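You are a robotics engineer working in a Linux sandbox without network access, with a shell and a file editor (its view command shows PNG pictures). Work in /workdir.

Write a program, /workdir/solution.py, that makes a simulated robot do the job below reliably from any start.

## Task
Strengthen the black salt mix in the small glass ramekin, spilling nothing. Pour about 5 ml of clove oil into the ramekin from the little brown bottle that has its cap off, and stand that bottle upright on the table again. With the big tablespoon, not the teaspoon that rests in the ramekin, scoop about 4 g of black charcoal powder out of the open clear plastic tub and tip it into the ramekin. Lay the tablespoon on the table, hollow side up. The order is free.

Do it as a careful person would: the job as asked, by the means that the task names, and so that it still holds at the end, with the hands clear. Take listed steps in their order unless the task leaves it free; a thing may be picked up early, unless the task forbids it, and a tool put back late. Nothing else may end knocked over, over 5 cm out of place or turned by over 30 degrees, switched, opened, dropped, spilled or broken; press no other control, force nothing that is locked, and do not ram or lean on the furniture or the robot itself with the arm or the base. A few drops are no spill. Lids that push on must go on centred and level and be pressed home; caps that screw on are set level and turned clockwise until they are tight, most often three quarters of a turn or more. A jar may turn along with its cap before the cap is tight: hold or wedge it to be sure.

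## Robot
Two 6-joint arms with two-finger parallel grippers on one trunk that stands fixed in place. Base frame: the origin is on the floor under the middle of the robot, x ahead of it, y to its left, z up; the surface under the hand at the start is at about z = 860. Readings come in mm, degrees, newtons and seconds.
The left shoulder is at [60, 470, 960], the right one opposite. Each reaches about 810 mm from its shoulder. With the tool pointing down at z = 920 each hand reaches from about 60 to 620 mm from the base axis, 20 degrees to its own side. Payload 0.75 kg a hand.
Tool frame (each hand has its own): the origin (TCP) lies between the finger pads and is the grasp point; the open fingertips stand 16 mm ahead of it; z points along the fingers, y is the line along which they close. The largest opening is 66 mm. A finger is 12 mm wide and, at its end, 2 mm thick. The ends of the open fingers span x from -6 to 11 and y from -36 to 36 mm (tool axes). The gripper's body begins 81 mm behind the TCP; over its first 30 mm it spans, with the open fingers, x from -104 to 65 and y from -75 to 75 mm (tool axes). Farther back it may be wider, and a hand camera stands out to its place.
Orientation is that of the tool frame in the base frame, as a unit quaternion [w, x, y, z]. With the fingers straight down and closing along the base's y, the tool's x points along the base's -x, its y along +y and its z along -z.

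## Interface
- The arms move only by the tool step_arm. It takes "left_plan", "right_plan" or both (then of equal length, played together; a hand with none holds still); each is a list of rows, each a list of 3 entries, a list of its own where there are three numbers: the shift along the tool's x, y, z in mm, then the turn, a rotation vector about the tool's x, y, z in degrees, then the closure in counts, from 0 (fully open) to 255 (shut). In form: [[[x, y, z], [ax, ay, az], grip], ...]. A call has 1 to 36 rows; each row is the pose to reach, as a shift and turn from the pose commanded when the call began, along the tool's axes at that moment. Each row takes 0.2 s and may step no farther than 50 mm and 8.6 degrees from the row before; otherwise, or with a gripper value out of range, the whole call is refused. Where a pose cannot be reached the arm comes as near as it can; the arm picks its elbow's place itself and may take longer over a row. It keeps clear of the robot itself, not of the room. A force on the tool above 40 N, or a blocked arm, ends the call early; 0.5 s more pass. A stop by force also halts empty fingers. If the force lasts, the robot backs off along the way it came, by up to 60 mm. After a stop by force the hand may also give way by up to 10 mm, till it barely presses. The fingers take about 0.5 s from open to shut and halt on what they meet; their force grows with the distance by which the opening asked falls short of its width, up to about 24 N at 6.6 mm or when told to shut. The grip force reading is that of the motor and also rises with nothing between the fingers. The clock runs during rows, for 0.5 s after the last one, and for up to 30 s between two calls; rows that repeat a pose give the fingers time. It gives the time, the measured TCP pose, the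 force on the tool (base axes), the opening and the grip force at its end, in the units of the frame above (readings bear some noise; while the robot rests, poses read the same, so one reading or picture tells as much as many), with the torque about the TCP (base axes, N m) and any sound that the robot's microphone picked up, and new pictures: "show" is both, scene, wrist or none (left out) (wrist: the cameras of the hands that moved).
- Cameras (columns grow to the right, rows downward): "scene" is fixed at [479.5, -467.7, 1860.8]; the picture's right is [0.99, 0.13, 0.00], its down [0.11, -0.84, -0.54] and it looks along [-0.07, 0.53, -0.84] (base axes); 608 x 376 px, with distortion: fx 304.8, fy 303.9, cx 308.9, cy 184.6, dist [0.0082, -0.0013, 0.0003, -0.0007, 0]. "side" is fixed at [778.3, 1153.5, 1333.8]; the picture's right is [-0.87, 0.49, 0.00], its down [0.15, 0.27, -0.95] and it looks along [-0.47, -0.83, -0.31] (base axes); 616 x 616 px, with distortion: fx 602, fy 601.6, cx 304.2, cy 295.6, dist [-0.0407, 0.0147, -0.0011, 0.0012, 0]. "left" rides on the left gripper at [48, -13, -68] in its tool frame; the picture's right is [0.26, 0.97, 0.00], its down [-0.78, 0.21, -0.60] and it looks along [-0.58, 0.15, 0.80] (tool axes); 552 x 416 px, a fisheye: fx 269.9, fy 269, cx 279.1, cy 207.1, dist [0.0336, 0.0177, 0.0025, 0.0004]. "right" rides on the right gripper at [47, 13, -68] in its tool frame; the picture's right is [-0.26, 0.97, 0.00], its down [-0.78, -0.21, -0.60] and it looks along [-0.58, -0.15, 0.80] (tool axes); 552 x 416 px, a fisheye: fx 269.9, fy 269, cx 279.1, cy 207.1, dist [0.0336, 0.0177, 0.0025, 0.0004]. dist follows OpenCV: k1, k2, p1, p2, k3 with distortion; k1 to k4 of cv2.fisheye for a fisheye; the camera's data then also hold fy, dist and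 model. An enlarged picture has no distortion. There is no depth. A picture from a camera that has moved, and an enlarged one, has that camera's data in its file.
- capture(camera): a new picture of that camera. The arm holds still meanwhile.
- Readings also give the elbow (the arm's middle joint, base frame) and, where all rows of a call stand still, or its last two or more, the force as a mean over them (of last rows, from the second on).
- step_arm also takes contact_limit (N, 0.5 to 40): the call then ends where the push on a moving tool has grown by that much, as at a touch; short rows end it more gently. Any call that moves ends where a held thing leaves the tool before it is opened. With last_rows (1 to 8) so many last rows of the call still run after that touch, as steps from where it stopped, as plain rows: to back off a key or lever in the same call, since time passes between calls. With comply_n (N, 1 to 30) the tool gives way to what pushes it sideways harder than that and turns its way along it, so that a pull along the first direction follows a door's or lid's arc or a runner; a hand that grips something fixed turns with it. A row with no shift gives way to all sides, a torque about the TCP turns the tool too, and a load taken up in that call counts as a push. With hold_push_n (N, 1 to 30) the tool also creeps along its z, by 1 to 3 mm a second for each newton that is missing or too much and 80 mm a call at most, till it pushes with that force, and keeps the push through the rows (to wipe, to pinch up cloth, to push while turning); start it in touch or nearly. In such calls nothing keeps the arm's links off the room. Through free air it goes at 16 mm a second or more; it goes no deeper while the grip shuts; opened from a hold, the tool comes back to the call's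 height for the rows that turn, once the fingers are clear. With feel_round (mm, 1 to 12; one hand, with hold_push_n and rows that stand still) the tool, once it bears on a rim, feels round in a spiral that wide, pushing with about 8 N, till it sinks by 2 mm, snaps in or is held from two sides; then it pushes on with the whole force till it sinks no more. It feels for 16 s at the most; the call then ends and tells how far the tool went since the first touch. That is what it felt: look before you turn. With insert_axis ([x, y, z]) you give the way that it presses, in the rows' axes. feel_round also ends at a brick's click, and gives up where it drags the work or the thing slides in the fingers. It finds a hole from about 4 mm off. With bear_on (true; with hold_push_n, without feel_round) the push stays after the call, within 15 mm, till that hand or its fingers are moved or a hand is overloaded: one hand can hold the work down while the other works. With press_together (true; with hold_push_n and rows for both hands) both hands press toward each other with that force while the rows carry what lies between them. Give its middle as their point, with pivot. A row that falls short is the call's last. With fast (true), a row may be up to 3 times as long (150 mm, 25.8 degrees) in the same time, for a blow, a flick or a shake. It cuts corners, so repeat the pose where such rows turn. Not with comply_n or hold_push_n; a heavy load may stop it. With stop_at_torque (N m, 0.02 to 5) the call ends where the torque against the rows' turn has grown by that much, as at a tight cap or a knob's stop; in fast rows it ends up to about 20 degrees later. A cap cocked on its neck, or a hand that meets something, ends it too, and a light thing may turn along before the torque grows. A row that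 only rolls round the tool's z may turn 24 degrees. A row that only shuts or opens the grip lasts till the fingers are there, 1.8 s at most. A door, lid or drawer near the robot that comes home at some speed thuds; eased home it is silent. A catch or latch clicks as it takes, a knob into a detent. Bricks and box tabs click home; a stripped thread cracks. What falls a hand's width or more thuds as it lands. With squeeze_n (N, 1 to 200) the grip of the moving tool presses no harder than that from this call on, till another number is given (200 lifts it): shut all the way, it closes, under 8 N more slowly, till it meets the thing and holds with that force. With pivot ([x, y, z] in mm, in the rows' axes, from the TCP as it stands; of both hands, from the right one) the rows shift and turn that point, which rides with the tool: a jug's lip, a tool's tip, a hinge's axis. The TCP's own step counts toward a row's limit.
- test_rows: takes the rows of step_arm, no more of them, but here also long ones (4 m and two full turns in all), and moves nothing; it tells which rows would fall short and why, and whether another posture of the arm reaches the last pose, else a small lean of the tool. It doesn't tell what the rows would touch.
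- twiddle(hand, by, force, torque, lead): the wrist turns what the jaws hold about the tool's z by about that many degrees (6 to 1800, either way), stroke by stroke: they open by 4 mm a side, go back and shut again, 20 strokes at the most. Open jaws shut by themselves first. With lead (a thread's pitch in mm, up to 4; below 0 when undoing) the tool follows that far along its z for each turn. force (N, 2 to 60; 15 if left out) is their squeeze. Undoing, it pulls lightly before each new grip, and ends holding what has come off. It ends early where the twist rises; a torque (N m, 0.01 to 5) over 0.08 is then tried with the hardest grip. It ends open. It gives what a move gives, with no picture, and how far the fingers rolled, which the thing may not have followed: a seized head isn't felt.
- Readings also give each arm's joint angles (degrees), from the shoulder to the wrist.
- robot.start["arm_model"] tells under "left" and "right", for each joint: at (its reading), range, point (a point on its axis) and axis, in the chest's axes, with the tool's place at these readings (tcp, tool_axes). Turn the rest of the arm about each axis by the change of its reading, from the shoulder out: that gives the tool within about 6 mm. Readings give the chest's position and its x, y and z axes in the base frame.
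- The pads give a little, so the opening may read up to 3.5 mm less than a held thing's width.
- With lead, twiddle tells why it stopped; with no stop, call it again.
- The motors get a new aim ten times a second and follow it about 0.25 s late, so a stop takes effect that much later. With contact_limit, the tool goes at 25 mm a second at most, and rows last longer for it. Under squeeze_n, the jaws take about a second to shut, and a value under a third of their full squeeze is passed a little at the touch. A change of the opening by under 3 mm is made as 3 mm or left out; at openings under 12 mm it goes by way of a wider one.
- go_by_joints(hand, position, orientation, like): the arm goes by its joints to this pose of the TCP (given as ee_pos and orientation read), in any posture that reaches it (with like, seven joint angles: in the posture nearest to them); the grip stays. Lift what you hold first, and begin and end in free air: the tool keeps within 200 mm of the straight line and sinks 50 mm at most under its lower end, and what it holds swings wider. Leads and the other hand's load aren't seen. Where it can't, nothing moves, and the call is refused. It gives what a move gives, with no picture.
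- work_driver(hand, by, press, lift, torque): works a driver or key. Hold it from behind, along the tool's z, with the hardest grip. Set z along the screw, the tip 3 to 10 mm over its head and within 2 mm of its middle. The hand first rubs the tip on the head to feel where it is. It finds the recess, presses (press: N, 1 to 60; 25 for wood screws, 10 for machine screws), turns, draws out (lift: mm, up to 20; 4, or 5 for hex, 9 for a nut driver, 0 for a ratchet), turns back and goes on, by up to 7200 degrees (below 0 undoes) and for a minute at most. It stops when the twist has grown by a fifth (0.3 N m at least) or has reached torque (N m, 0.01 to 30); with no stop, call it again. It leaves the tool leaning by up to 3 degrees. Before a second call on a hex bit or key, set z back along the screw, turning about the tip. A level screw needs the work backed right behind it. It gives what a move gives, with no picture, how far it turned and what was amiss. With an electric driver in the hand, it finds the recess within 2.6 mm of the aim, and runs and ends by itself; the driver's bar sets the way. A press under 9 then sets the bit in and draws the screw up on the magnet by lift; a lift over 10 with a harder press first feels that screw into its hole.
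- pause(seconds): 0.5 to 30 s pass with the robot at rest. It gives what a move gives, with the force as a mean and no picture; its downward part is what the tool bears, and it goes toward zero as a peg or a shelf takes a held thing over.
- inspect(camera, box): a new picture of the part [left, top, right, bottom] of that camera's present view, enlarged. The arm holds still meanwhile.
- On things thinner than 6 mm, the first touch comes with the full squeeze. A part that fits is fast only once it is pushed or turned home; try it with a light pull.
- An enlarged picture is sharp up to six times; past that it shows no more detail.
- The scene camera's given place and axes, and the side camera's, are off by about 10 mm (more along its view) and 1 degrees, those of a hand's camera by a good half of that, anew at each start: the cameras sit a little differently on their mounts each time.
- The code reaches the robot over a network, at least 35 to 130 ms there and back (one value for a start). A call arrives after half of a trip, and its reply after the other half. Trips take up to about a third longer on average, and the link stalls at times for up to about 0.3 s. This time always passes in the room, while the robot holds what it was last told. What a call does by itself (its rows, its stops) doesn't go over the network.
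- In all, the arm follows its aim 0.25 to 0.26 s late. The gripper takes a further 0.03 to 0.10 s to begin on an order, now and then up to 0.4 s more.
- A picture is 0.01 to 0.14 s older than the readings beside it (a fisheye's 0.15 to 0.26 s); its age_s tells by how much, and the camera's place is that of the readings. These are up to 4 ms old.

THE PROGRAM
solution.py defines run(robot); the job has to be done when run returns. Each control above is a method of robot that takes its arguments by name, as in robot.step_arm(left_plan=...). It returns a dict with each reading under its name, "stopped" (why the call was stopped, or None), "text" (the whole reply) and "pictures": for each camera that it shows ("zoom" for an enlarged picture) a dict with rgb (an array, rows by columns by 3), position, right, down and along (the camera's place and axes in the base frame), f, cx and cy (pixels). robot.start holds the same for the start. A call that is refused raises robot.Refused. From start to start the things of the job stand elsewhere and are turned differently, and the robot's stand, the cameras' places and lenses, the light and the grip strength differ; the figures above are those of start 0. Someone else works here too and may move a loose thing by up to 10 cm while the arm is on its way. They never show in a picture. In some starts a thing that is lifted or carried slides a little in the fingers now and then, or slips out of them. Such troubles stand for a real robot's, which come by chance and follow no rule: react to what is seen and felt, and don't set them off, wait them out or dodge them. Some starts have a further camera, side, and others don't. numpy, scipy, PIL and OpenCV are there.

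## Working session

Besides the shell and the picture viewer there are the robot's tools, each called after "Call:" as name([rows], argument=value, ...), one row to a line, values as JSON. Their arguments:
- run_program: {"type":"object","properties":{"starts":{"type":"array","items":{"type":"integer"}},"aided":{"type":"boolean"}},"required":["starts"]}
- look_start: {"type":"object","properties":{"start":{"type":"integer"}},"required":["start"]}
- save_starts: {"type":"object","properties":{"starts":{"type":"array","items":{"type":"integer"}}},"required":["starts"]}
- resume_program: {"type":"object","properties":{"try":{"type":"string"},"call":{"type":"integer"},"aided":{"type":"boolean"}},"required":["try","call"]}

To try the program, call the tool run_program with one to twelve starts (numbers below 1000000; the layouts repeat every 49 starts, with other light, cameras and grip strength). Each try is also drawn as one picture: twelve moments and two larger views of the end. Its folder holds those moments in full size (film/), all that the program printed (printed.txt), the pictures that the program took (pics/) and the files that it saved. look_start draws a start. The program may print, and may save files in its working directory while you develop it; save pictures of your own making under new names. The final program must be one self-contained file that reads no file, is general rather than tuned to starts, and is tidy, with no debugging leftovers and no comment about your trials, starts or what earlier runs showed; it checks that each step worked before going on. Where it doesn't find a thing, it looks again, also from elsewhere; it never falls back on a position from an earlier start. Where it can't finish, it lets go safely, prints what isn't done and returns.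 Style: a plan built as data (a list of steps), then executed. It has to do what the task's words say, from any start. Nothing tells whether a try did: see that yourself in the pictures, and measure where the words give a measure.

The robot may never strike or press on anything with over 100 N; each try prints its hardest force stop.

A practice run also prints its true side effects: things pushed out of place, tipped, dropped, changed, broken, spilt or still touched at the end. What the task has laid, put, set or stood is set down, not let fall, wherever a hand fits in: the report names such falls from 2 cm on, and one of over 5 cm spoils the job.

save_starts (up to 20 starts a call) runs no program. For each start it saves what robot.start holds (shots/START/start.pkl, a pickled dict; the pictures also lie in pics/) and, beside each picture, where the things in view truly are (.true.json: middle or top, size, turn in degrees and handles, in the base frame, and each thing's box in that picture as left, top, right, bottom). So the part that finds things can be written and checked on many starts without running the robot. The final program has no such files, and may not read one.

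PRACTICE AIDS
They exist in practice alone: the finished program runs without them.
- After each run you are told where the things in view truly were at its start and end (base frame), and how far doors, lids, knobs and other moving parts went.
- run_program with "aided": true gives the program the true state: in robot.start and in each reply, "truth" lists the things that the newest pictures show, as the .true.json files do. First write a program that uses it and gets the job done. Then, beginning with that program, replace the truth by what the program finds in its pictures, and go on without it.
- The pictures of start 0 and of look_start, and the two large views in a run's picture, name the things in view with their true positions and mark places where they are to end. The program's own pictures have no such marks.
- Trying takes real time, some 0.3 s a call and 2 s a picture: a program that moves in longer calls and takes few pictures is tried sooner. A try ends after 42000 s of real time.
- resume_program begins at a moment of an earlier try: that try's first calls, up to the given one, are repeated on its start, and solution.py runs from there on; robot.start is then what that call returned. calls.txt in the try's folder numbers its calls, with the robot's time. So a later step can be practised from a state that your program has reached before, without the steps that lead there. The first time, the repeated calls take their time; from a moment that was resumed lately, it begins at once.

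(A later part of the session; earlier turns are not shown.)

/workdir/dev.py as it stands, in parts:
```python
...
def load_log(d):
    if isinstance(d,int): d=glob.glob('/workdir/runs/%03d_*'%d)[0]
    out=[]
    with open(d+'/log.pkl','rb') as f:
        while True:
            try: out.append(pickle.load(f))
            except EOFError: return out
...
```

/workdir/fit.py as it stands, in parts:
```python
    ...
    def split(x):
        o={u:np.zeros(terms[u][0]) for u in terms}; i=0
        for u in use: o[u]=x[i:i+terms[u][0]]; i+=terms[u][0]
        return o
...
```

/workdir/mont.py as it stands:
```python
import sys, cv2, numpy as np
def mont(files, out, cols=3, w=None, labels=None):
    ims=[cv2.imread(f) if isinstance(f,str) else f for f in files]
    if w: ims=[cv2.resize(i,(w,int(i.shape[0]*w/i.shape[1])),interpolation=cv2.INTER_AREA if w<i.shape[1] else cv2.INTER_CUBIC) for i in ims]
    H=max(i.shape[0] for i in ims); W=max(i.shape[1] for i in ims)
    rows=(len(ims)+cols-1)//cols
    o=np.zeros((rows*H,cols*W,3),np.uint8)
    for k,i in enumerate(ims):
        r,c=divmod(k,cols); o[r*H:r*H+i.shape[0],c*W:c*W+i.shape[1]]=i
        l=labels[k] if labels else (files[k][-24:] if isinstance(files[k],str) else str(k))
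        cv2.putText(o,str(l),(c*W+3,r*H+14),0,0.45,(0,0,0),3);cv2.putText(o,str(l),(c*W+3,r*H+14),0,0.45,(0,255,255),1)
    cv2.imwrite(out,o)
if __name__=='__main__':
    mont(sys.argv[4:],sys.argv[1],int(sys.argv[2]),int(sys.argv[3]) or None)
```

```bash
cd /workdir; for s in 34; do echo == $s; cut -c1-170 runs/022_start$s/out.txt | grep -v "cand\|^    [0-9]" ; done; ls runs/022_start34 | head -80 | tr '\n' ' '
```

```text
== 34
STEP survey call 0 t 0.0
> survey [] call 0
= fit (np.float64(0.3444802289788747), [v, v, v, v, v, v, v, v, v, v, v, v, v, v, v, v, v, v]) call 59
STEP find_things call 59 t 91.3
> search [['tub', 'ramekin', 'bottle', 'spoon']] call 59
   fit 1 call 65 tub s 0.68 at [ 660.2 -189.6  860. ] d [-0.8 -0.6  0. ] [0. 0. 0.]
   fit 2 call 65 ramekin rr 0.51 at [528.4  -0.8 860. ] d [-3.6  2.2  0. ] [0. 0. 0.]
   fit 3 call 67 ramekin sr 0.11 at [ 841.  -442.7  860. ] d [3.  4.3 0. ] [0. 0. 0.]
   fit 4 call 69 ramekin sl 0.19 at [814.6 526.5 860. ] d [-5.4  4.5  0. ] [0. 0. 0.]
   fit 5 call 71 ramekin sl 0.07 at [245.1 391.6 860. ] d [-1.9 -1.4  0. ] [0. 0. 0.]
   fit 6 call 73 ramekin sr 0.06 at [ 261.7 -269.4  860. ] d [-0.3 -2.4  0. ] [0. 0. 0.]
   fit 7 call 74 bottle ll 0.55 at [613.9 175.7 860. ] d [3.9 1.7 0. ] [0. 0. 0.]
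   fit 8 call 76 bottle sr 0.17 at [ 803.7 -367.6  860. ] d [ 7.7 -1.6  0. ] [0. 0. 0.]
   fit 9 call 78 bottle sr 0.12 at [ 753.7 -389.8  860. ] d [-3.3  3.2  0. ] [0. 0. 0.]
   fit 10 call 80 bottle sr 0.24 at [ 783.7 -213.3  860. ] d [-0.3 -3.3  0. ] [0. 0. 0.]
   fit 11 call 82 bottle sr 0.22 at [ 745.5 -444.8  860. ] d [ 3.5 -0.8  0. ] [0. 0. 0.]
   fit 12 call 84 spoon sr 0.50 at [ 499.3 -362.   860. ] d [ 9.1  2.6 -0. ] [ 0.   0.  -0.9]
   fit 13 call 86 spoon sr 0.27 at [ 606.9 -284.4  860. ] d [-10.6   6.4   0. ] [ 0.   0.  -7.2]
   fit 14 call 88 spoon sl 0.09 at [265.3 602.5 860. ] d [-4.7  3.3  0. ] [0.  0.  0.4]
   fit 15 call 88 spoon ll 0.30 at [572.7  48.2 860. ] d [-8.8 -3.1  0. ] [0. 0. 2.]
STEP take_spoon call 88 t 91.3
> grasp_spoon [True] call 90
   open right 32 {} 31.9 0.0 [ 271.2 -471.4 1139.6]
= manoeuvre (66, 42) call 91
   fit 16 call 94 tub s 0.68 at [ 660.2 -189.6  860. ] d [ 0. -0.  0.] [0. 0. 0.]
   fit 17 call 95 bottle s 0.67 at [613.4 175.5 860. ] d [-0.5 -0.1  0. ] [0. 0. 0.]
   fit 18 call 97 spoon sr 0.51 at [ 498.3 -362.3  860. ] d [-1.   0.4  0. ] [0.  0.  0.1]
= missing [] call 97
   ease right [-1.3  0.5 -2.7] F [ 0.4  0.6 -2. ]
   fit 19 call 101 spoon sr 0.48 at [ 495.7 -364.2  860. ] d [-3.2 -0.3  0. ] [ 0.   0.  -0.4]
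   ease right [-0.5 -1.9  1.1] F [-0.1 -1.3  0.3]
   open right 0 {'squeeze_n': 200} 10.3 23.0 [ 455.3 -389.   876.8]
   open right 0 {} 10.3 23.2 [ 455.3 -389.1  876.8]
   grip slant 66.2 u -52 in tool [9.2 0.8 9.5] w 10.3
   open right 0 {'squeeze_n': 1.5} 11.2 3.0 [ 455.8 -389.7  876.8]
   open right 0 {'squeeze_n': 200} 10.3 23.5 [ 471.3 -379.4  967.8]
   grip slant -0.0 u -51 in tool [9.1 0.  9.5] w 10.3
   fit 20 call 113 spoon sr 0.37 at [ 499.5 -361.7 1017.4] d [-0.2  0.9 -2.3] [1.9 0.1 0. ]
   fit 21 call 113 spoon sr 0.27 at [ 504.8 -357.  1021.3] d [-0.9  2.3 -7.6] [-0.1  5.3  1.1]
   fit 22 call 113 spoon sr 0.19 at [ 492.2 -366.9 1015.4] d [-1.7  0.2  2.2] [ 0.2 -1.8 -1.1]
   fit 23 call 113 spoon sr 0.24 at [ 514.1 -355.9 1029.1] d [-0.9 -1.6 -9.4] [ 0.   4.7 -1.6]
   fit 24 call 113 spoon sr 0.13 at [ 481.4 -370.6 1011.2] d [-1.3  2.5  2.7] [-0.2 -2.4  1. ]
   grip slant -0.1 u -50 in tool [11.2  0.8 10.3] w 10.3
STEP rest_spoon call 113 t 137.9
= manoeuvre 48 call 113
Could not rest_spoon: the right arm stopped: stopped in row 6 (right hand): the held thing left the tool; the commanded pose is now the measured one
STEP check call 114 t 140.9
Could not check: the spoon is not between the fingers
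STEP take_bottle call 114 t 140.9
   open left 56 {} 56.1 0.0 [ 270.6  472.2 1137.8]
= manoeuvre (309, 40) call 117
   fit 25 call 120 tub s 0.69 at [ 660.2 -189.6  860. ] d [-0.1 -0.   0. ] [0. 0. 0.]
   fit 26 call 121 ramekin s 0.49 at [527.1  -0.7 860. ] d [-1.3  0.1  0. ] [0. 0. 0.]
   fit 27 call 122 bottle l 0.58 at [613.9 176.3 860. ] d [0.5 0.7 0. ] [0. 0. 0.]
= missing [] call 122
   ease left [0.7 1.2 0.1] F [10.7 -4.9  0.5]
   fit 28 call 125 bottle l 0.54 at [614.5 174.9 860. ] d [ 0.6 -1.4  0. ] [0. 0. 0.]
   ease left [-1.3 -1.5 -2.7] F [ 3.  -2.2 -2.9]
   open left 0 {'squeeze_n': 200} 23.5 23.1 [612.9 173.6 877.2]
   open left 0 {} 23.5 23.1 [612.9 173.6 877.2]
Could not take_bottle: the left arm stopped: stopped in row 9 (left hand): the held thing left the tool; the commanded pose is now the measured one
STEP check call 130 t 164.0
Could not check: the bottle is not between the fingers
STEP take_bottle call 130 t 164.0
calls.txt f001_tub.jpg f002_ramekin.jpg f003_ramekin.jpg f004_ramekin.jpg f005_ramekin.jpg f006_ramekin.jpg f007_bottle.jpg f008_bottle.jpg f009_bottle.jpg f010_bottle.jpg f011_bottle.jpg f012_spoon.jpg f013_spoon.jpg f014_spoon.jpg f015_spoon.jpg f016_tub.jpg f017_bottle.jpg f018_spoon.jpg f019_spoon.jpg f020_spoon.jpg f021_spoon.jpg f022_spoon.jpg f023_spoon.jpg f024_spoon.jpg f025_tub.jpg f026_ramekin.jpg f027_bottle.jpg f028_bottle.jpg film film.png fits.pkl log.pkl out.txt pics printed.txt solution.py 
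```

```bash
cd /workdir; for s in 22; do echo == $s; cut -c1-150 runs/022_start$s/out.txt | grep -v "cand\|^    [0-9]\|fit.* \(tub\|ramekin\|bottle\)" ; done
```

```text
== 22
STEP survey call 0 t 0.0
> survey [] call 0
= fit (np.float64(0.2196891727803723), [v, v, v, v, v, v, v, v, v, v, v, v, v, v, v, v, v, v]) call 59
STEP find_things call 59 t 90.8
> search [['tub', 'ramekin', 'bottle', 'spoon']] call 59
   fit 4 call 70 spoon s 0.62 at [ 463.  -137.3  860. ] d [-9.  -0.6  0. ] [ 0.  0. -1.]
STEP take_spoon call 70 t 90.8
> grasp_spoon [True] call 70
   open right 32 {} 32.0 0.1 [ 270.8 -468.6 1139.4]
= manoeuvre (54, 42) call 71
   fit 8 call 78 spoon sr 0.60 at [ 467.3 -137.7  860. ] d [4.3 0.4 0. ] [0.  0.  0.1]
= missing [] call 78
   ease right [ 0.5 -2.8 -1.5] F [1.7 2.2 1. ]
   fit 9 call 82 spoon sr 0.61 at [ 464.9 -137.4  860. ] d [-2.4 -0.1  0. ] [ 0.   0.  -0.4]
   ease right [0.6 0.4 2.3] F [-2.7  0.9  0.5]
   open right 0 {'squeeze_n': 200} 10.1 30.5 [ 417.5 -129.9  877.3]
   open right 0 {} 10.1 29.7 [ 417.6 -129.9  877.4]
   grip slant 53.8 u -50 in tool [9.1 0.4 8.9] w 10.1
   open right 0 {'squeeze_n': 1.5} 11.3 3.3 [ 417.8 -129.9  877.8]
   open right 0 {'squeeze_n': 200} 10.1 30.1 [ 438.8 -134.7  965.1]
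   grip slant -0.0 u -51 in tool [8.6 0.  9.7] w 10.1
   fit 10 call 94 spoon sr 0.49 at [ 474.4 -140.9 1016.9] d [-0.1  0.6  0.5] [ 1.9 -3.5 -0.2]
   grip slant 3.5 u -50 in tool [11.   0.7 10.4] w 10.1
STEP rest_spoon call 94 t 134.0
= manoeuvre 18 call 94
= missing [] call 103
   fit 14 call 106 spoon srl 0.49 at [502.6  -8.9 998.7] d [-0.1 -0.4  0.3] [1.  1.2 0.5]
   grip slant 2.3 u -51 in tool [ 9.9 -0.3  9.3] w 10.1
   ease right [ 1.1 -0.2  3.5] F [1.5 2.9 0.2]
   open right 30 {'squeeze_n': 200} 30.4 0.0 [506.1  -7.7 989. ]
STEP retake_spoon call 110 t 151.5
   fit 15 call 113 spoon srl 0.45 at [535.5   1.6 929.4] d [ 4.9  0.9 -1.9] [ 3.8 -4.4  0.8]
   ease right [-0.1  1.5  0.7] F [-1.3 -1.7 -1.9]
   fit 16 call 118 spoon srl 0.42 at [536.7   1.6 928.1] d [ 1.7 -0.4 -0.1] [-2.3  0.7 -0.1]
   ease right [1.4 1.1 3.3] F [ 3.   3.4 -0.6]
   open right 0 {'squeeze_n': 200} 10.1 29.7 [499.  -10.8 977.3]
   open right 0 {} 10.1 30.3 [499.  -10.9 977.3]
   grip slant -10.4 u -53 in tool [ 4.8 -0.6  9.1] w 10.1
   fit 17 call 125 spoon srl 0.40 at [536.3   1.8 928.5] d [-0.5  0.3  0.1] [ 0.7 -0.2 -0.4]
   fit 18 call 125 spoon srl 0.34 at [543.3   3.2 926.9] d [  3.5  -0.5 -10.2] [ 0.3  7.3 -1.6]
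   fit 19 call 125 spoon srl 0.34 at [529.9   0.  931.5] d [-6.5  0.6  9.3] [ 0.3 -7.2  0.6]
   fit 20 call 125 spoon srl 0.22 at [549.6   3.2 938.8] d [ -0.2  -2.  -10.3] [ 0.4  4.  -1.4]
   fit 21 call 125 spoon srl 0.22 at [517.2  -1.9 920.4] d [-2.4  2.2  5.1] [-0.7  0.6  1.5]
   grip slant -10.2 u -52 in tool [4.8 0.  9.6] w 10.1
   fit 22 call 129 spoon srl 0.51 at [ 499.4  -14.  1002.7] d [-5.5  0.1 -0.6] [-0.  -0.6  0.1]
   grip slant -9.6 u -47 in tool [4.9 0.  9. ] w 10.1
STEP scoop call 129 t 164.7
= manoeuvre (18, 20) call 131
= missing [] call 140
   fit 26 call 143 spoon srl 0.46 at [ 502.4  -11.  1000.2] d [-0.3 -0.5  0.6] [0.5 0.4 0.2]
   grip slant -10.1 u -46 in tool [ 4.  -0.6  9.9] w 10.1
   fit 27 call 149 spoon srl 0.46 at [ 501.8  -12.9 1000.3] d [-0.5  0.  -2.8] [0.1 3.3 0.2]
   grip slant -13.4 u -46 in tool [ 4.1 -0.8  9.8] w 10.1
STEP tip call 151 t 189.6
= manoeuvre (20, 25, -125, 8) call 153
= missing [] call 161
   fit 31 call 163 spoon sr 0.15 at [366.   49.9 995. ] d [-3.3  0.9 -0.2] [-0.4  0.6  0.9]
   fit 32 call 163 spoon sr 0.12 at [ 372.9   50.1 1000.5] d [-0.8 -1.6 -4.2] [ 0.5  4.3 -2.1]
   fit 33 call 163 spoon sr 0.12 at [367.4  49.9 988.9] d [1.8 0.7 7. ] [-0.1 -7.1  0.7]
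   fit 34 call 163 spoon sr 0.10 at [ 375.4   54.1 1018.2] d [-1.   1.1  2.3] [-0.2 -0.7  0.5]
   fit 35 call 163 spoon sr 0.16 at [344.7  39.9 973.1] d [ -3.7  -0.9 -10. ] [ 0.3  9.9 -1.2]
Could not tip: the spoon is not seen in the fingers
STEP check call 163 t 203.7
STEP lay_spoon call 163 t 203.7
   fit 36 call 165 spoon sr 0.15 at [365.8  50.  994.8] d [-3.4  1.  -0.4] [-0.4  0.5  1. ]
   fit 37 call 165 spoon sr 0.13 at [ 375.3   50.5 1001.1] d [ 1.4 -2.  -3. ] [-0.   3.2 -2.3]
   fit 38 call 165 spoon sr 0.12 at [365.8  45.4 989.3] d [-0.8 -3.   5.4] [ 0.3 -6.  -1.8]
   fit 39 call 165 spoon sr 0.12 at [ 375.    55.8 1018.9] d [-0.8  2.9  2.9] [ 0.2 -0.3  2.5]
   fit 40 call 165 spoon sr 0.16 at [344.8  39.7 972.8] d [ -3.5  -1.1 -10.1] [ 0.2  9.9 -1.4]
Could not lay_spoon: the spoon is not seen in the fingers
STEP check call 165 t 203.7
```

```bash
cd /workdir; export OMP_NUM_THREADS=1; cat dev.py | head -80; tail -12 runs/022_start34/calls.txt | cut -c1-250; cat runs/022_start34/printed.txt | tail; ls runs/022_start34/film
```

```text
"""development helpers (not part of the solution)"""
import pickle, json, glob, os, sys
from lib import *
np.set_printoptions(precision=2, suppress=True, linewidth=200)
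def read_pose(r, side):
    w,x,y,z=r[side+'_orientation']
    return pose(Rotation.from_quat([x,y,z,w]).as_matrix(), r[side+'_ee_pos'])
def truth_of(r):
    return {t['name']:t for t in r.get('truth',[]) if 'centre' in t}
class Rec:
    """records every call"""
    def __init__(s, robot):
        s.robot=robot; s.start=robot.start; s.Refused=robot.Refused; s.n=0; s.f=open('log.pkl','wb'); pickle.dump(('start',{},robot.start),s.f)
    def __getattr__(s,name):
        def f(**k):
            r=getattr(s.robot,name)(**k); s.n+=1; pickle.dump((name,k,r),s.f); s.f.flush(); return r
        return f
def load_log(d):
    if isinstance(d,int): d=glob.glob('/workdir/runs/%03d_*'%d)[0]
    out=[]
    with open(d+'/log.pkl','rb') as f:
        while True:
            try: out.append(pickle.load(f))
            except EOFError: return out
class DArm:
    def __init__(s, robot, side, start=None):
        s.robot=robot; s.side=side; s.kin=Kinematics(start or robot.start,side); s.last=robot.start
        s.cmd=read_pose(robot.start,side); s.grip=0
    @property
    def pose(s): return read_pose(s.last,s.side)
    def go(s, *targets, step=30, deg=8, hold=0, grip=None, **k):
        if grip is not None: s.grip=grip
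        rows=[]; a=s.cmd; inv=inverse(s.cmd)
        for t in targets:
            d,an=gap(a,t); n=max(1,int(np.ceil(max(d/step,an/deg))))
            rows+=[blend(a,t,(i+1)/n) for i in range(n)]; a=t
        rows+=[a]*hold
        while rows:
            part,rows=rows[:20],rows[20:]
            inv=inverse(s.cmd)
            plan=[[(inv@t)[:3,3].tolist(),turn_vector((inv@t)[:3,:3]).tolist(),s.grip] for t in part]
            kk=dict(k)
            if rows: kk.pop('show',None)
            s.last=s.robot.step_arm(**{s.side+'_plan':plan},**kk); s.cmd=part[-1]
            if s.last['stopped']:
                print('STOP',s.last['stopped']); s.cmd=s.pose; break
        return s.last
    def joints(s,t,like=None):
        x,y,z,w=Rotation.from_matrix(t[:3,:3]).as_quat()
        q,room=s.kin.solve(t)
        s.last=s.robot.go_by_joints(hand=s.side,position=t[:3,3].tolist(),orientation=[w,x,y,z],like=(q if like is None else like).tolist()); s.cmd=t
        return s.last
    def report(s,tag=''):
        p=s.pose
        print(tag,'t',s.last['time'],'err',p[:3,3]-s.cmd[:3,3],turn_vector(p[:3,:3]@s.cmd[:3,:3].T),'q',s.last[s.side+'_joint angles'],'dq',np.array(s.last[s.side+'_joint angles'])-s.kin.solve(s.cmd)[0],'F',s.last[s.side+'_wrist_force'],'w',s.last[s.side+'_width'])
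def setup(robot):
    link=Link(robot); arms=[Arm(link,s) for s in('right','left')]; sc=FixedCamera(robot,'scene'); cal=Calibration(arms,sc)
    park=lambda a:a.play(a.swing(a.solve(survey_pose(a,270,470,280,0,90,0))))
    for a in arms: park(a)
    key='/workdir/cal/%d_%d.pkl'%tuple(robot.start['pictures']['scene']['position'][:2]*10)
    if os.path.exists(key):
        cal.values=pickle.load(open(key,'rb')); cal.install(cal.values,[]); return arms+[sc]
    import time
    v0=sc.look(); views=[enlarge(v0,np.array([470,y,TABLE]),190) for y in(-170,170)]
    for a in arms:
        for s in SURVEY:
            t=survey_pose(a,*s); q=a.solve(t); a.play(a.swing(q)); a.rest(); views.append(a.look())
        park(a)
    t=time.time(); m,u=cal.fit(views); print('cal',m,len(u),time.time()-t,cal.values)
    print(np.abs(cal.slack/cal.VIEW_SPREAD).max(1))
    for i,v in enumerate([sc.view(robot.capture(camera='scene')['pictures']['scene'])]+views): v.side=v.arm.side; save(v,'sv%02d'%i)
    os.makedirs('/workdir/cal',exist_ok=True); pickle.dump(cal.values,open('cal.pkl','wb')); open('calkey','w').write(key)
    try: pickle.dump(cal.values,open(key,'wb'))
    except Exception as e: print(e)
    return arms+[sc]
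def goto(a,t):
    q=a.solve(t); room=a.room(q); assert room>-1,(room,q); a.play(a.swing(q))
def save(v,name):
    cv2.imwrite(name+'.png',v.rgb[...,::-1]); d={k:x for k,x in v.__dict__.items() if k!='arm'}; pickle.dump(d,open(name+'.view','wb')); return v
def loadv(f):
119 150.9 s step_arm
120 151.0 s inspect
121 151.2 s inspect
122 151.4 s inspect
123 153.8 s step_arm
124 154.6 s step_arm
125 154.7 s inspect
126 157.4 s step_arm
127 158.2 s step_arm
128 159.7 s step_arm
129 160.9 s step_arm
130 164.0 s step_arm
                                                                                  ~~~~^^^^^^^^^^^^^^^^^
  File "/workdir/lib.py", line 1726, in attempt
    action(job)
    ~~~~~~^^^^^
  File "/workdir/lib.py", line 1530, in take_bottle
    arm = min(self.arms, key=lambda arm: np.linalg.norm(self.places["bottle"][:3, 3] - arm.kin.shoulder))
  File "/workdir/lib.py", line 1530, in <lambda>
    arm = min(self.arms, key=lambda arm: np.linalg.norm(self.places["bottle"][:3, 3] - arm.kin.shoulder))
                                                        ~~~~~~~~~~~^^^^^^^^^^
KeyError: 'bottle'
00_0s.png
01_7s.png
02_18s.png
03_42s.png
04_54s.png
05_65s.png
06_84s.png
07_101s.png
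08_113s.png
09_133s.png
10_150s.png
11_164s.png
```

View /workdir/runs/022_start34/film.png

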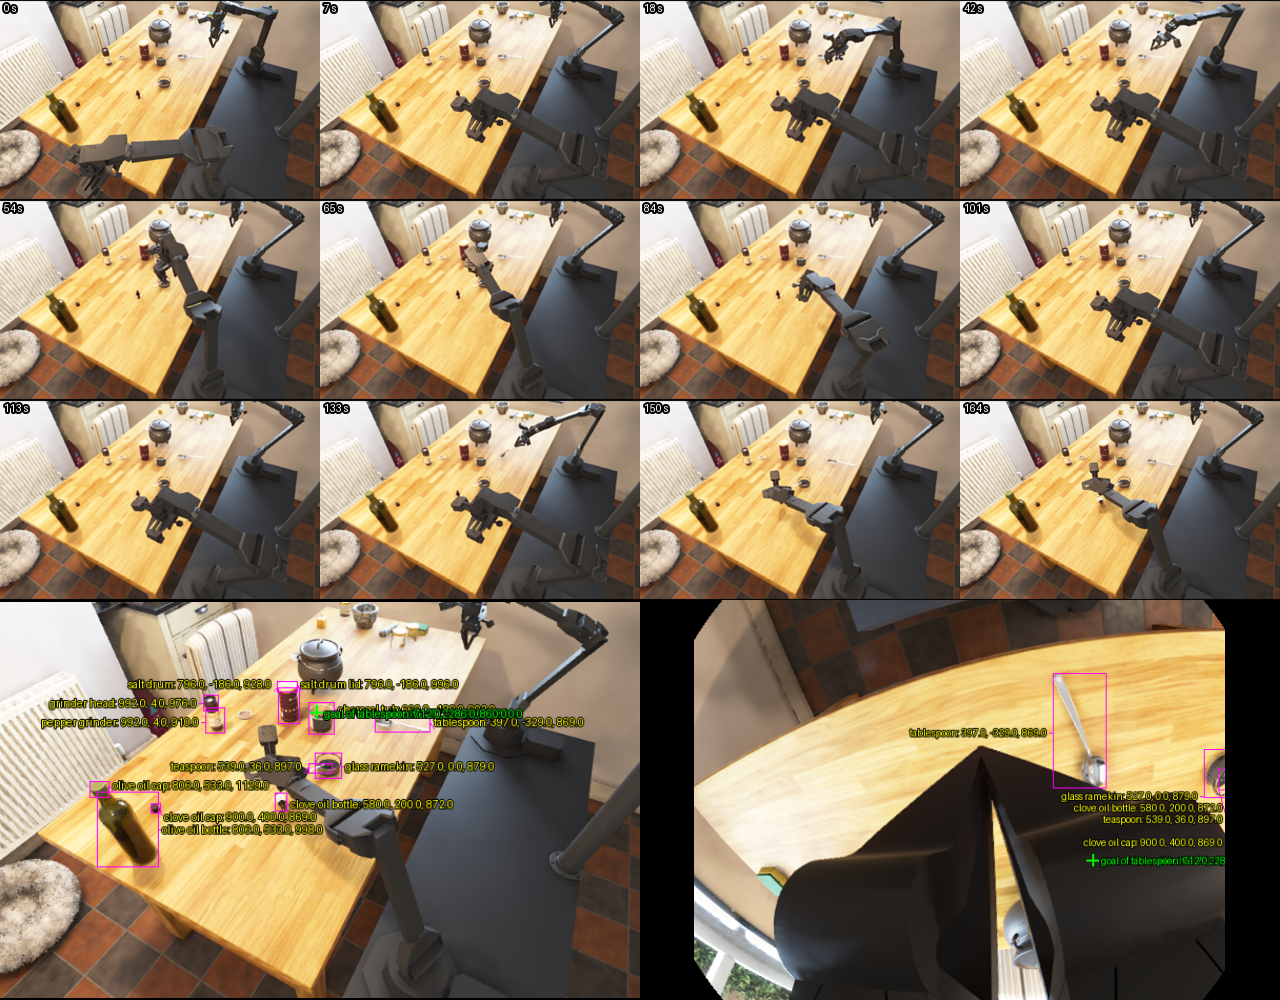

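```bash
cd /workdir; export OMP_NUM_THREADS=1; cat > t.py <<'E'
from dev import *
import sys
for d in sorted(glob.glob('runs/02[012]_*'))+sorted(glob.glob('runs/019_*')):
    if not os.path.exists(d+'/log.pkl'): continue
    L=load_log(d)
    for i,(n,k,r) in enumerate(L):
        if isinstance(r,dict) and r.get('stopped'):
            side='left' if 'left_plan' in k else 'right'
            pl=k[side+'_plan']; prev=[x[2] for x in L[:i] if side+'_ee_pos' in x[2]][-1]
            print(d,i,r['stopped'][:70],'rows',len(pl),'t',prev['time'],r['time'],'pos',prev[side+'_ee_pos'],r[side+'_ee_pos'],'w',prev[side+'_width'],r[side+'_width'],'F',prev[side+'_gripper_force'], [l for l in r['text'].split('\n') if 'sound' in l.lower() or 'thud' in l.lower()])
E
python t.py
```

```text
runs/021_start15 135 stopped in row 6 (left hand): the held thing left the tool; the comman rows 8 t 169.7 171.5 pos [342.6, -90.9, 959.4] [340.8, -92.4, 1012.6] w 10.2 0.0 F 22.0 []
runs/021_start22 223 stopped in row 11 (right hand): the held thing left the tool; the comm rows 36 t 296.6 301.5 pos [506.7, -84.7, 1044.9] [520.2, -66.0, 1027.1] w 8.6 0.0 F 30.0 []
runs/021_start25 215 stopped in row 36 (left hand): the held thing left the tool; the comma rows 36 t 288.1 296.4 pos [610.6, 380.0, 965.9] [625.8, 387.7, 968.8] w 9.9 0.0 F 29.1 []
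runs/021_start4 166 stopped in row 10 (right hand): the held thing left the tool; the comm rows 36 t 216.0 220.9 pos [243.3, -58.4, 1039.0] [257.6, -70.8, 1037.6] w 10.3 0.0 F 22.0 []
runs/022_start12 135 stopped in row 20 (right hand): the held thing left the tool; the comm rows 26 t 146.3 151.1 pos [506.6, -413.6, 887.1] [504.4, -404.5, 962.3] w 10.9 0.0 F 3.8 []
runs/022_start15 93 stopped in row 8 (right hand): the held thing left the tool; the comma rows 26 t 118.5 121.0 pos [300.3, -167.1, 876.3] [299.4, -165.1, 903.2] w 11.2 0.0 F 2.9 []
runs/022_start25 88 stopped in row 5 (right hand): the held thing left the tool; the comma rows 9 t 120.9 122.8 pos [433.6, -76.4, 880.5] [433.1, -75.7, 928.5] w 10.6 0.0 F 28.9 []
runs/022_start34 114 stopped in row 6 (right hand): the held thing left the tool; the comma rows 16 t 137.9 140.9 pos [470.8, -378.1, 1071.1] [503.9, -347.2, 1090.8] w 10.3 0.0 F 23.2 []
runs/022_start34 130 stopped in row 9 (left hand): the held thing left the tool; the comman rows 9 t 160.9 164.0 pos [606.4, 164.8, 873.9] [606.5, 167.1, 975.6] w 23.5 0.0 F 23.1 []
```

```bash
cd /workdir; python mont.py v/a.jpg 1 1200 runs/022_start22/f027_spoon.jpg runs/022_start22/f031_spoon.jpg; ls runs/022_start22/pics | tail -12
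```

```text
184_zoom.json
184_zoom.png
185_zoom.json
185_zoom.png
186_zoom.json
186_zoom.png
187_right.json
187_right.png
188_zoom.json
188_zoom.png
189_right.json
189_right.png
```

View /workdir/runs/022_start22/film.png

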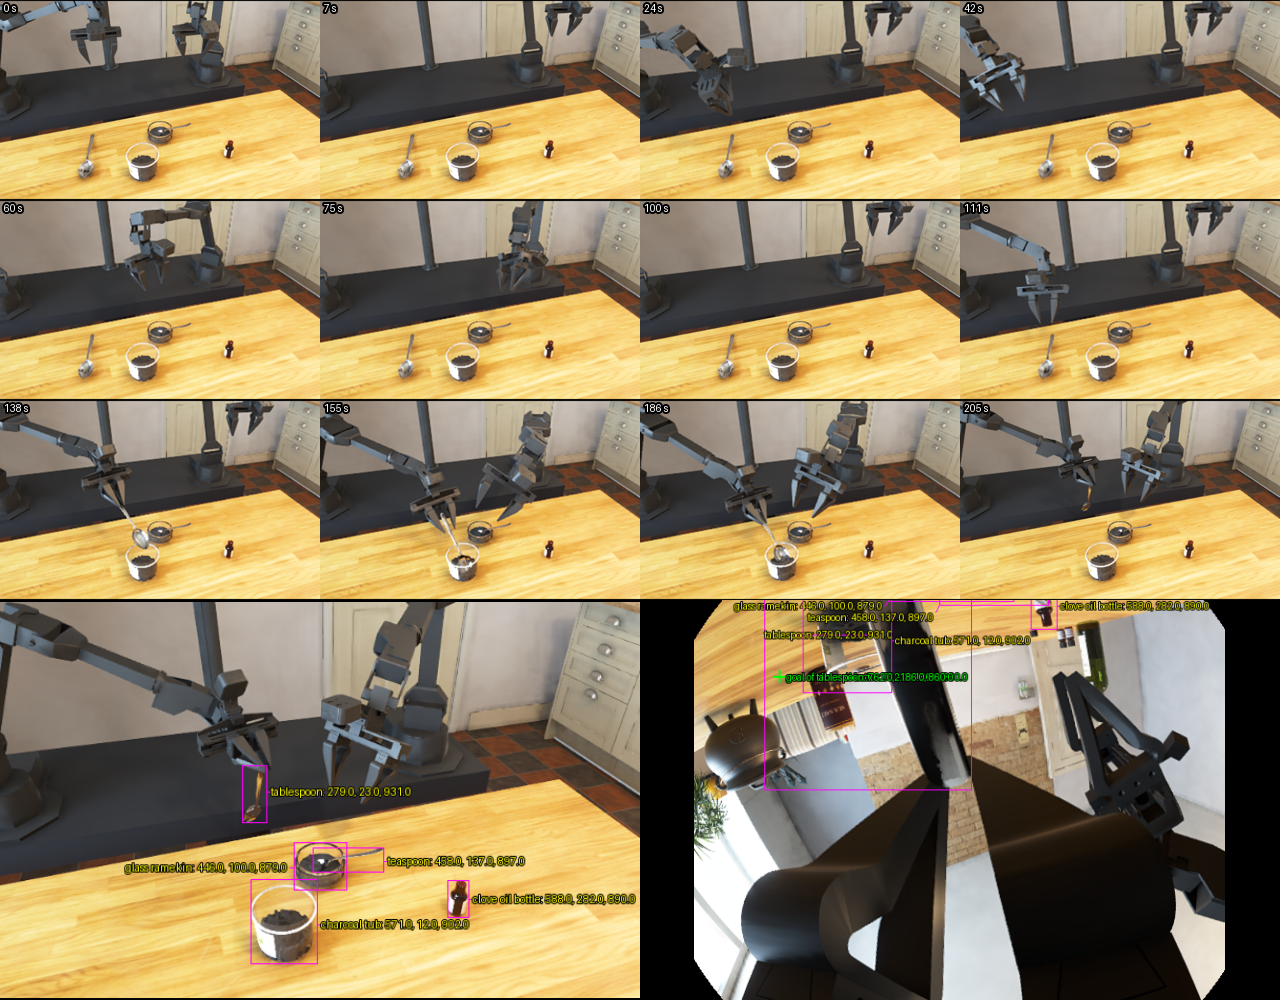

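```bash
cd /workdir; for s in 4 0 2 6 10 17 30 12; do echo == $s; grep "grip slant\|^STEP\|^tilt\|^Could" runs/022_start$s/out.txt | sed 's/   grip slant//; s/in tool//; s/STEP //; s/call [0-9]* //' | tr -s ' ' | tr '\n' '|' | cut -c1-1100; echo; grep "fit.*bottle" runs/022_start$s/out.txt | tail -5 | cut -c1-130; done
```

```text
== 4
survey t 0.0|find_things t 91.9|take_spoon t 91.9| 77.9 u -48 [ 9.3 -2.4 9.6] w 9.9| 77.9 u -48 [ 9.3 -2.4 9.6] w 9.9| 77.9 u -48 [ 9.3 -2.4 9.6] w 9.9| 53.8 u -51 [8.7 0.3 9.7] w 10.3| -0.0 u -51 [8.6 0. 9.7] w 10.3| 0.2 u -53 [10.9 0.7 9.9] w 10.3|rest_spoon t 171.0| -0.5 u -51 [ 8.5 -0.3 9.3] w 10.3|retake_spoon t 192.9| -9.9 u -52 [1.1 0.6 9.3] w 10.6| -9.8 u -52 [1.2 0.5 9. ] w 10.6| -9.7 u -50 [-0.2 2. 9.7] w 10.6|scoop t 205.7| -10.7 u -51 [-0.5 1.6 10.1] w 10.6| -10.1 u -52 [-0.8 2. 9.2] w 10.6|tip t 236.7| -9.8 u -50 [-0. 1.2 9.8] w 10.6|lay_spoon t 275.8| -9.4 u -50 [-0.2 -0. 9.1] w 10.6|take_bottle t 308.5|spill t 333.6|tilt 93.1 91.3|

   fit 56 call 229 bottle sl 0.63 at [460.7 288.2 860. ] d [ 0.8 -0.2  0. ] [0. 0. 0.]
   fit 58 call 234 bottle sl 0.63 at [460.5 288.3 860. ] d [-0.2  0.   0. ] [0. 0. 0.]
   fit 59 call 242 bottle sl 0.56 at [464.9 289.9 966.1] d [0.2 1.7 0.9] [1.5 0.2 0.1]
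   fit 60 call 250 bottle rl 0.58 at [450.  325.8 916.4] d [ 1.4 -0.3  0.6] [-0.2  0.1 -0.1]
   fit 61 call 295 bottle sl 0.56 at [451.7 327.2 921.6] d [ 1.2 -1.2 -0.2] [-1.9 -1.8 -0. ]
== 0
survey t 0.0|find_things t 92.0|take_spoon t 92.0| 114.1 u -52 [ 4.4 -3.4 16.6] w 10.5| 114.1 u -52 [ 4.4 -3.4 16.6] w 10.5| 114.1 u -52 [ 4.4 -3.4 16.6] w 10.5| 53.9 u -51 [ 9. -0.2 10.3] w 10.3| -0.0 u -51 [ 8.6 -0. 9.7] w 10.3| -0.2 u -48 [ 8.2 -2.2 9.6] w 10.3|rest_spoon t 171.3| 0.6 u -47 [ 6.9 -0.6 8.9] w 10.3|retake_spoon t 191.9| -10.0 u -50 [-0.8 0.7 9.3] w 10.5| -9.8 u -50 [-0.6 0.2 9.2] w 10.5| -10.1 u -49 [-2.3 -0.4 9.8] w 10.5|scoop t 203.9| -9.8 u -49 [-2.1 -0.3 9.3] w 10.5| -9.1 u -49 [-0.9 0.6 9.7] w 10.5|tip t 229.1| -7.8 u -50 [1.1 1.1 9.4] w 10.5|lay_spoon t 263.5| -8.1 u -51 [1.4 1.5 8.8] w 10.5|take_bottle t 294.9|spill t 318.4|tilt 93.0 89.2|

   fit 43 call 232 bottle sl 0.62 at [544.3 448.3 860. ] d [ 0. -0.  0.] [0. 0. 0.]
   fit 45 call 237 bottle sl 0.61 at [544.2 448.1 860. ] d [-0.1 -0.2  0. ] [0. 0. 0.]
   fit 46 call 245 bottle sl 0.51 at [539.  444.4 960.9] d [-0.2 -2.4  0.6] [-1.8  1.2  0.1]
   fit 47 call 253 bottle rl 0.51 at [508.8 514.2 919. ] d [-0.6  0.4  0.7] [ 0.3 -1.3 -0. ]
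   fit 48 call 340 bottle rl 0.56 at [509.4 518.8 920.3] d [ 3.3  0.8 -1.1] [ 0.9 -3.8 -0.3]
== 2
survey t 0.0|find_things t 91.4|take_spoon t 91.4| 53.8 u -51 [ 8.9 -0.2 9.8] w 10.3| 0.0 u -51 [ 8.6 -0. 9.7] w 10.3| 1.6 u -52 [8.6 0.1 9.3] w 10.3|rest_spoon t 142.3| 1.9 u -51 [ 9.8 -0.1 9.8] w 10.3|retake_spoon t 162.4| -9.8 u -54 [2. 2. 9.4] w 10.6| -9.8 u -54 [1.9 0.5 9.7] w 10.6| -9.2 u -54 [ 2.3 -0. 9.7] w 10.6|scoop t 175.4| -9.5 u -55 [2.2 0.1 9.7] w 10.6| -9.3 u -55 [2.8 0.2 9.5] w 10.6|tip t 203.8| -10.0 u -55 [1.8 0.7 9.7] w 10.6|lay_spoon t 242.9| -10.5 u -54 [1.6 0.1 9.5] w 10.6|take_bottle t 273.9|spill t 300.0|tilt 92.9 92.0|

   fit 47 call 216 bottle sl 0.62 at [231.4 105.  860. ] d [0. 0. 0.] [0. 0. 0.]
   fit 49 call 221 bottle sl 0.55 at [231.4 105.  860. ] d [-0. -0.  0.] [0. 0. 0.]
   fit 50 call 229 bottle sl 0.56 at [238.4 105.3 962.7] d [-1.5  4.2  0.3] [0.5 0.7 0.2]
   fit 51 call 237 bottle rl 0.59 at [399.2 381.3 919. ] d [ 0.2 -0.2  0.2] [ 0.4 -0.  -0.2]
   fit 52 call 305 bottle l 0.59 at [401.3 382.5 921.7] d [1.  0.2 0.1] [-0.8 -0.9 -0.2]
== 6
survey t 0.0|find_things t 88.3|take_spoon t 88.3| 78.0 u -49 [ 8.7 -0.6 11.2] w 9.6| 78.0 u -54 [9.2 0.3 9.6] w 9.6| 77.6 u -55 [9.2 0.2 9.7] w 9.6|Could not take_spoon: the spoon is not where it should be|take_spoon t 144.4| 53.8 u -52 [9.2 0.2 9.2] w 10.2| 0.0 u -51 [ 8.6 -0. 9.7] w 10.2| 2.2 u -51 [11.3 0.7 10.2] w 10.2|rest_spoon t 180.5| 1.1 u -51 [8.2 0.1 9.4] w 10.2|retake_spoon t 197.7| -9.8 u -51 [0.2 0.4 9.5] w 9.6| -9.8 u -50 [-0.5 0.4 9.1] w 9.6| -11.9 u -46 [-2.2 -0.4 9.6] w 9.6|scoop t 209.8| -11.9 u -41 [-1.5 -0.2 10.1] w 9.6| -11.5 u -41 [-1.1 0. 9.7] w 9.8|tip t 250.1| -12.5 u -43 [-1.6 -0.2 10. ] w 9.8|lay_spoon t 286.5| -13.0 u -40 [-1.8 -0.4 10.5] w 9.8|take_bottle t 315.4|spill t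 340.5|tilt 92.9 92.5|

   fit 58 call 251 bottle sl 0.72 at [329.8 323.7 860. ] d [ 0.1 -0.1  0. ] [0. 0. 0.]
   fit 60 call 256 bottle sl 0.69 at [330.  323.4 860. ] d [ 0.2 -0.3  0. ] [0. 0. 0.]
   fit 61 call 264 bottle sl 0.56 at [328.6 324.5 962.6] d [-0.3 -0.7  0.3] [-0.4 -0.  -0.3]
   fit 62 call 272 bottle rl 0.67 at [369.7 398.9 919.1] d [-0.8 -0.2  0.2] [ 0.3 -0.4  0. ]
   fit 63 call 340 bottle l 0.61 at [369.8 397.7 921.5] d [ 1.8  0.7 -0.4] [-0.2 -0.4  0.1]
== 10
survey t 0.0|find_things t 87.8|take_spoon t 87.8| 125.9 u -51 [ 3.9 -1.7 14.1] w 10.5| 125.9 u -51 [ 3.9 -1.7 14.1] w 10.5| 125.9 u -51 [ 3.9 -1.7 14.1] w 10.5| 54.1 u -51 [8.8 0.2 9.3] w 10.3| 0.0 u -51 [8.6 0. 9.7] w 10.3| -0.5 u -52 [9.8 0.3 9.4] w 10.3|rest_spoon t 170.3| -0.8 u -51 [ 8.6 -0.8 9.8] w 10.3|retake_spoon t 187.5| -10.2 u -53 [1.6 0.5 9.3] w 10.7| -10.2 u -53 [1.3 0.2 9.3] w 10.7| -15.3 u -56 [ 2.5 -0. 10. ] w 10.8|scoop t 199.4| -15.6 u -56 [ 2.3 -0.2 9.8] w 10.8| -15.3 u -56 [ 2.5 -0.5 10.1] w 10.9|tip t 224.4| -16.1 u -55 [ 4.6 0. 10.2] w 10.9|lay_spoon t 264.2| -15.1 u -56 [6.3 0.9 9.3] w 10.9|take_bottle t 294.4|spill t 318.5|tilt 92.9 85.6|

   fit 52 call 236 bottle sl 0.60 at [495.3 364.3 860. ] d [-0.1  0.1  0. ] [0. 0. 0.]
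   fit 54 call 241 bottle sl 0.63 at [495.  364.4 860. ] d [-0.2  0.1  0. ] [0. 0. 0.]
   fit 55 call 249 bottle sl 0.54 at [495.8 366.  962.1] d [-0.3  0.8 -0.1] [0.8 0.5 0.2]
   fit 56 call 257 bottle rl 0.56 at [471.3 422.2 917.7] d [-0.9  0.8 -2.3] [ 1.5 -1.7  0.1]
   fit 57 call 343 bottle l 0.53 at [470.2 420.7 918.1] d [ 4.1  0.1 -0.1] [ 1.5 -7.3  0.1]
== 17
survey t 0.0|find_things t 88.3|take_spoon t 88.3| 53.7 u -51 [9.4 0.1 9.4] w 10.5| 0.0 u -51 [8.6 0. 9.7] w 10.4| 1.5 u -52 [9.9 0.5 9.2] w 10.4|rest_spoon t 134.2| 1.5 u -52 [8.6 0.4 9.7] w 10.4|retake_spoon t 152.4| -10.1 u -52 [2.4 0.3 9.7] w 10.7| -10.1 u -52 [2.1 0. 9.7] w 10.7| -9.9 u -52 [1.3 0.5 9.6] w 10.7|scoop t 164.0| -10.1 u -52 [0.4 0.5 9.8] w 10.7| -8.6 u -53 [0.1 0.4 8.9] w 10.7|tip t 188.4| -6.4 u -53 [5.2 1.2 8.9] w 10.7|lay_spoon t 221.9| -6.3 u -53 [5.6 0.9 8.8] w 10.7|take_bottle t 248.4|spill t 271.2|tilt 92.9 88.7|

   fit 39 call 210 bottle sl 0.59 at [552.5 359.  860. ] d [ 2.4 -0.3  0. ] [0. 0. 0.]
   fit 41 call 215 bottle sl 0.61 at [552.4 359.  860. ] d [-0. -0.  0.] [0. 0. 0.]
   fit 42 call 223 bottle sl 0.52 at [553.3 361.  964.2] d [-0.5  1.8 -0.2] [0.8 0.5 0.1]
   fit 43 call 231 bottle rl 0.49 at [514.3 423.5 918.5] d [-1.3  0.4  1.4] [ 1.8 -0.1 -0.1]
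   fit 44 call 299 bottle l 0.53 at [518.8 429.  912.2] d [ 8.4  2.4 -2.6] [-0.3 -4.2 -0.1]
== 30
survey t 0.0|find_things t 87.6|take_spoon t 107.9| 53.5 u -54 [ 9.8 0.7 10.8] w 10.6| -0.0 u -51 [ 8.6 -0. 9.7] w 10.6| 3.1 u -56 [11.7 0.9 9.7] w 10.6|rest_spoon t 142.9| 2.6 u -56 [11. 0.6 9.5] w 10.6|retake_spoon t 161.5| -9.8 u -53 [0.9 0.7 9.9] w 10.6| -9.7 u -54 [0.8 0.6 9.1] w 10.6| -9.2 u -53 [1. 0.4 9.2] w 10.6|scoop t 172.8| -9.6 u -53 [0.9 0.7 9.3] w 10.8| -9.8 u -53 [ 0.7 0.4 10. ] w 10.8|tip t 199.7| -10.3 u -53 [0.3 0.2 9.4] w 10.8|lay_spoon t 236.4| -10.6 u -53 [0.3 0.3 9.4] w 10.6|take_bottle t 265.3|spill t 288.6|tilt 92.9 92.5|

   fit 44 call 232 bottle l 0.54 at [433.2 184.2 860. ] d [ 1.1 -1.3  0. ] [0. 0. 0.]
   fit 46 call 237 bottle sl 0.61 at [433.3 187.2 860. ] d [0.1 3.  0. ] [0. 0. 0.]
   fit 47 call 244 bottle l 0.57 at [435.7 187.8 960.8] d [2.  1.8 1. ] [ 1.  -0.8  0.2]
   fit 48 call 253 bottle srl 0.60 at [429.3 212.4 919.1] d [-0.7  0.3  0.9] [-0.3  1.3 -0.3]
   fit 49 call 347 bottle srl 0.61 at [430.6 213.5 921.4] d [-0.8 -0.7 -0.7] [ 0.3 -0.4 -0. ]
== 12
survey t 0.0|find_things t 87.4|take_spoon t 87.4|Could not take_spoon: the spoon is not where it should be|take_spoon t 115.8| 54.1 u -52 [ 8.4 -1.4 8.7] w 9.9|Could not take_spoon: the right arm stopped: stopped in row 20 (right hand): the held thing left the tool; the commanded pose is now the measured one|check t 153.1|Could not check: the spoon is not between the fingers|take_bottle t 153.1|spill t 176.6|tilt 93.0 89.1|

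   fit 29 call 146 bottle sl 0.59 at [488.4 355.7 860. ] d [0.5 0.2 0. ] [0. 0. 0.]
   fit 30 call 150 bottle sl 0.59 at [488.2 355.6 860. ] d [-0.2 -0.1  0. ] [0. 0. 0.]
   fit 31 call 158 bottle sl 0.57 at [484.1 355.6 960.9] d [-0.  -1.3  1. ] [-1.   0.5 -0. ]
   fit 32 call 167 bottle srl 0.51 at [474.  403.4 921.6] d [-2.4 -0.8 -0.3] [-0.8  3.3 -0.5]
   fit 33 call 252 bottle srl 0.50 at [473.1 404.1 921.3] d [2.  1.2 0.1] [ 1.  -4.  -0.1]
```

```bash
cd /workdir; python mont.py v/a.jpg 2 800 runs/022_start10/f056_bottle.jpg runs/022_start10/f057_bottle.jpg runs/022_start17/f043_bottle.jpg runs/022_start17/f044_bottle.jpg runs/022_start0/f047_bottle.jpg runs/022_start0/f048_bottle.jpg; cat mont.py
```

```text
import sys, cv2, numpy as np
def mont(files, out, cols=3, w=None, labels=None):
    ims=[cv2.imread(f) if isinstance(f,str) else f for f in files]
    if w: ims=[cv2.resize(i,(w,int(i.shape[0]*w/i.shape[1])),interpolation=cv2.INTER_AREA if w<i.shape[1] else cv2.INTER_CUBIC) for i in ims]
    H=max(i.shape[0] for i in ims); W=max(i.shape[1] for i in ims)
    rows=(len(ims)+cols-1)//cols
    o=np.zeros((rows*H,cols*W,3),np.uint8)
    for k,i in enumerate(ims):
        r,c=divmod(k,cols); o[r*H:r*H+i.shape[0],c*W:c*W+i.shape[1]]=i
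        l=labels[k] if labels else (files[k][-24:] if isinstance(files[k],str) else str(k))
        cv2.putText(o,str(l),(c*W+3,r*H+14),0,0.45,(0,0,0),3);cv2.putText(o,str(l),(c*W+3,r*H+14),0,0.45,(0,255,255),1)
    cv2.imwrite(out,o)
if __name__=='__main__':
    mont(sys.argv[4:],sys.argv[1],int(sys.argv[2]),int(sys.argv[3]) or None)
```

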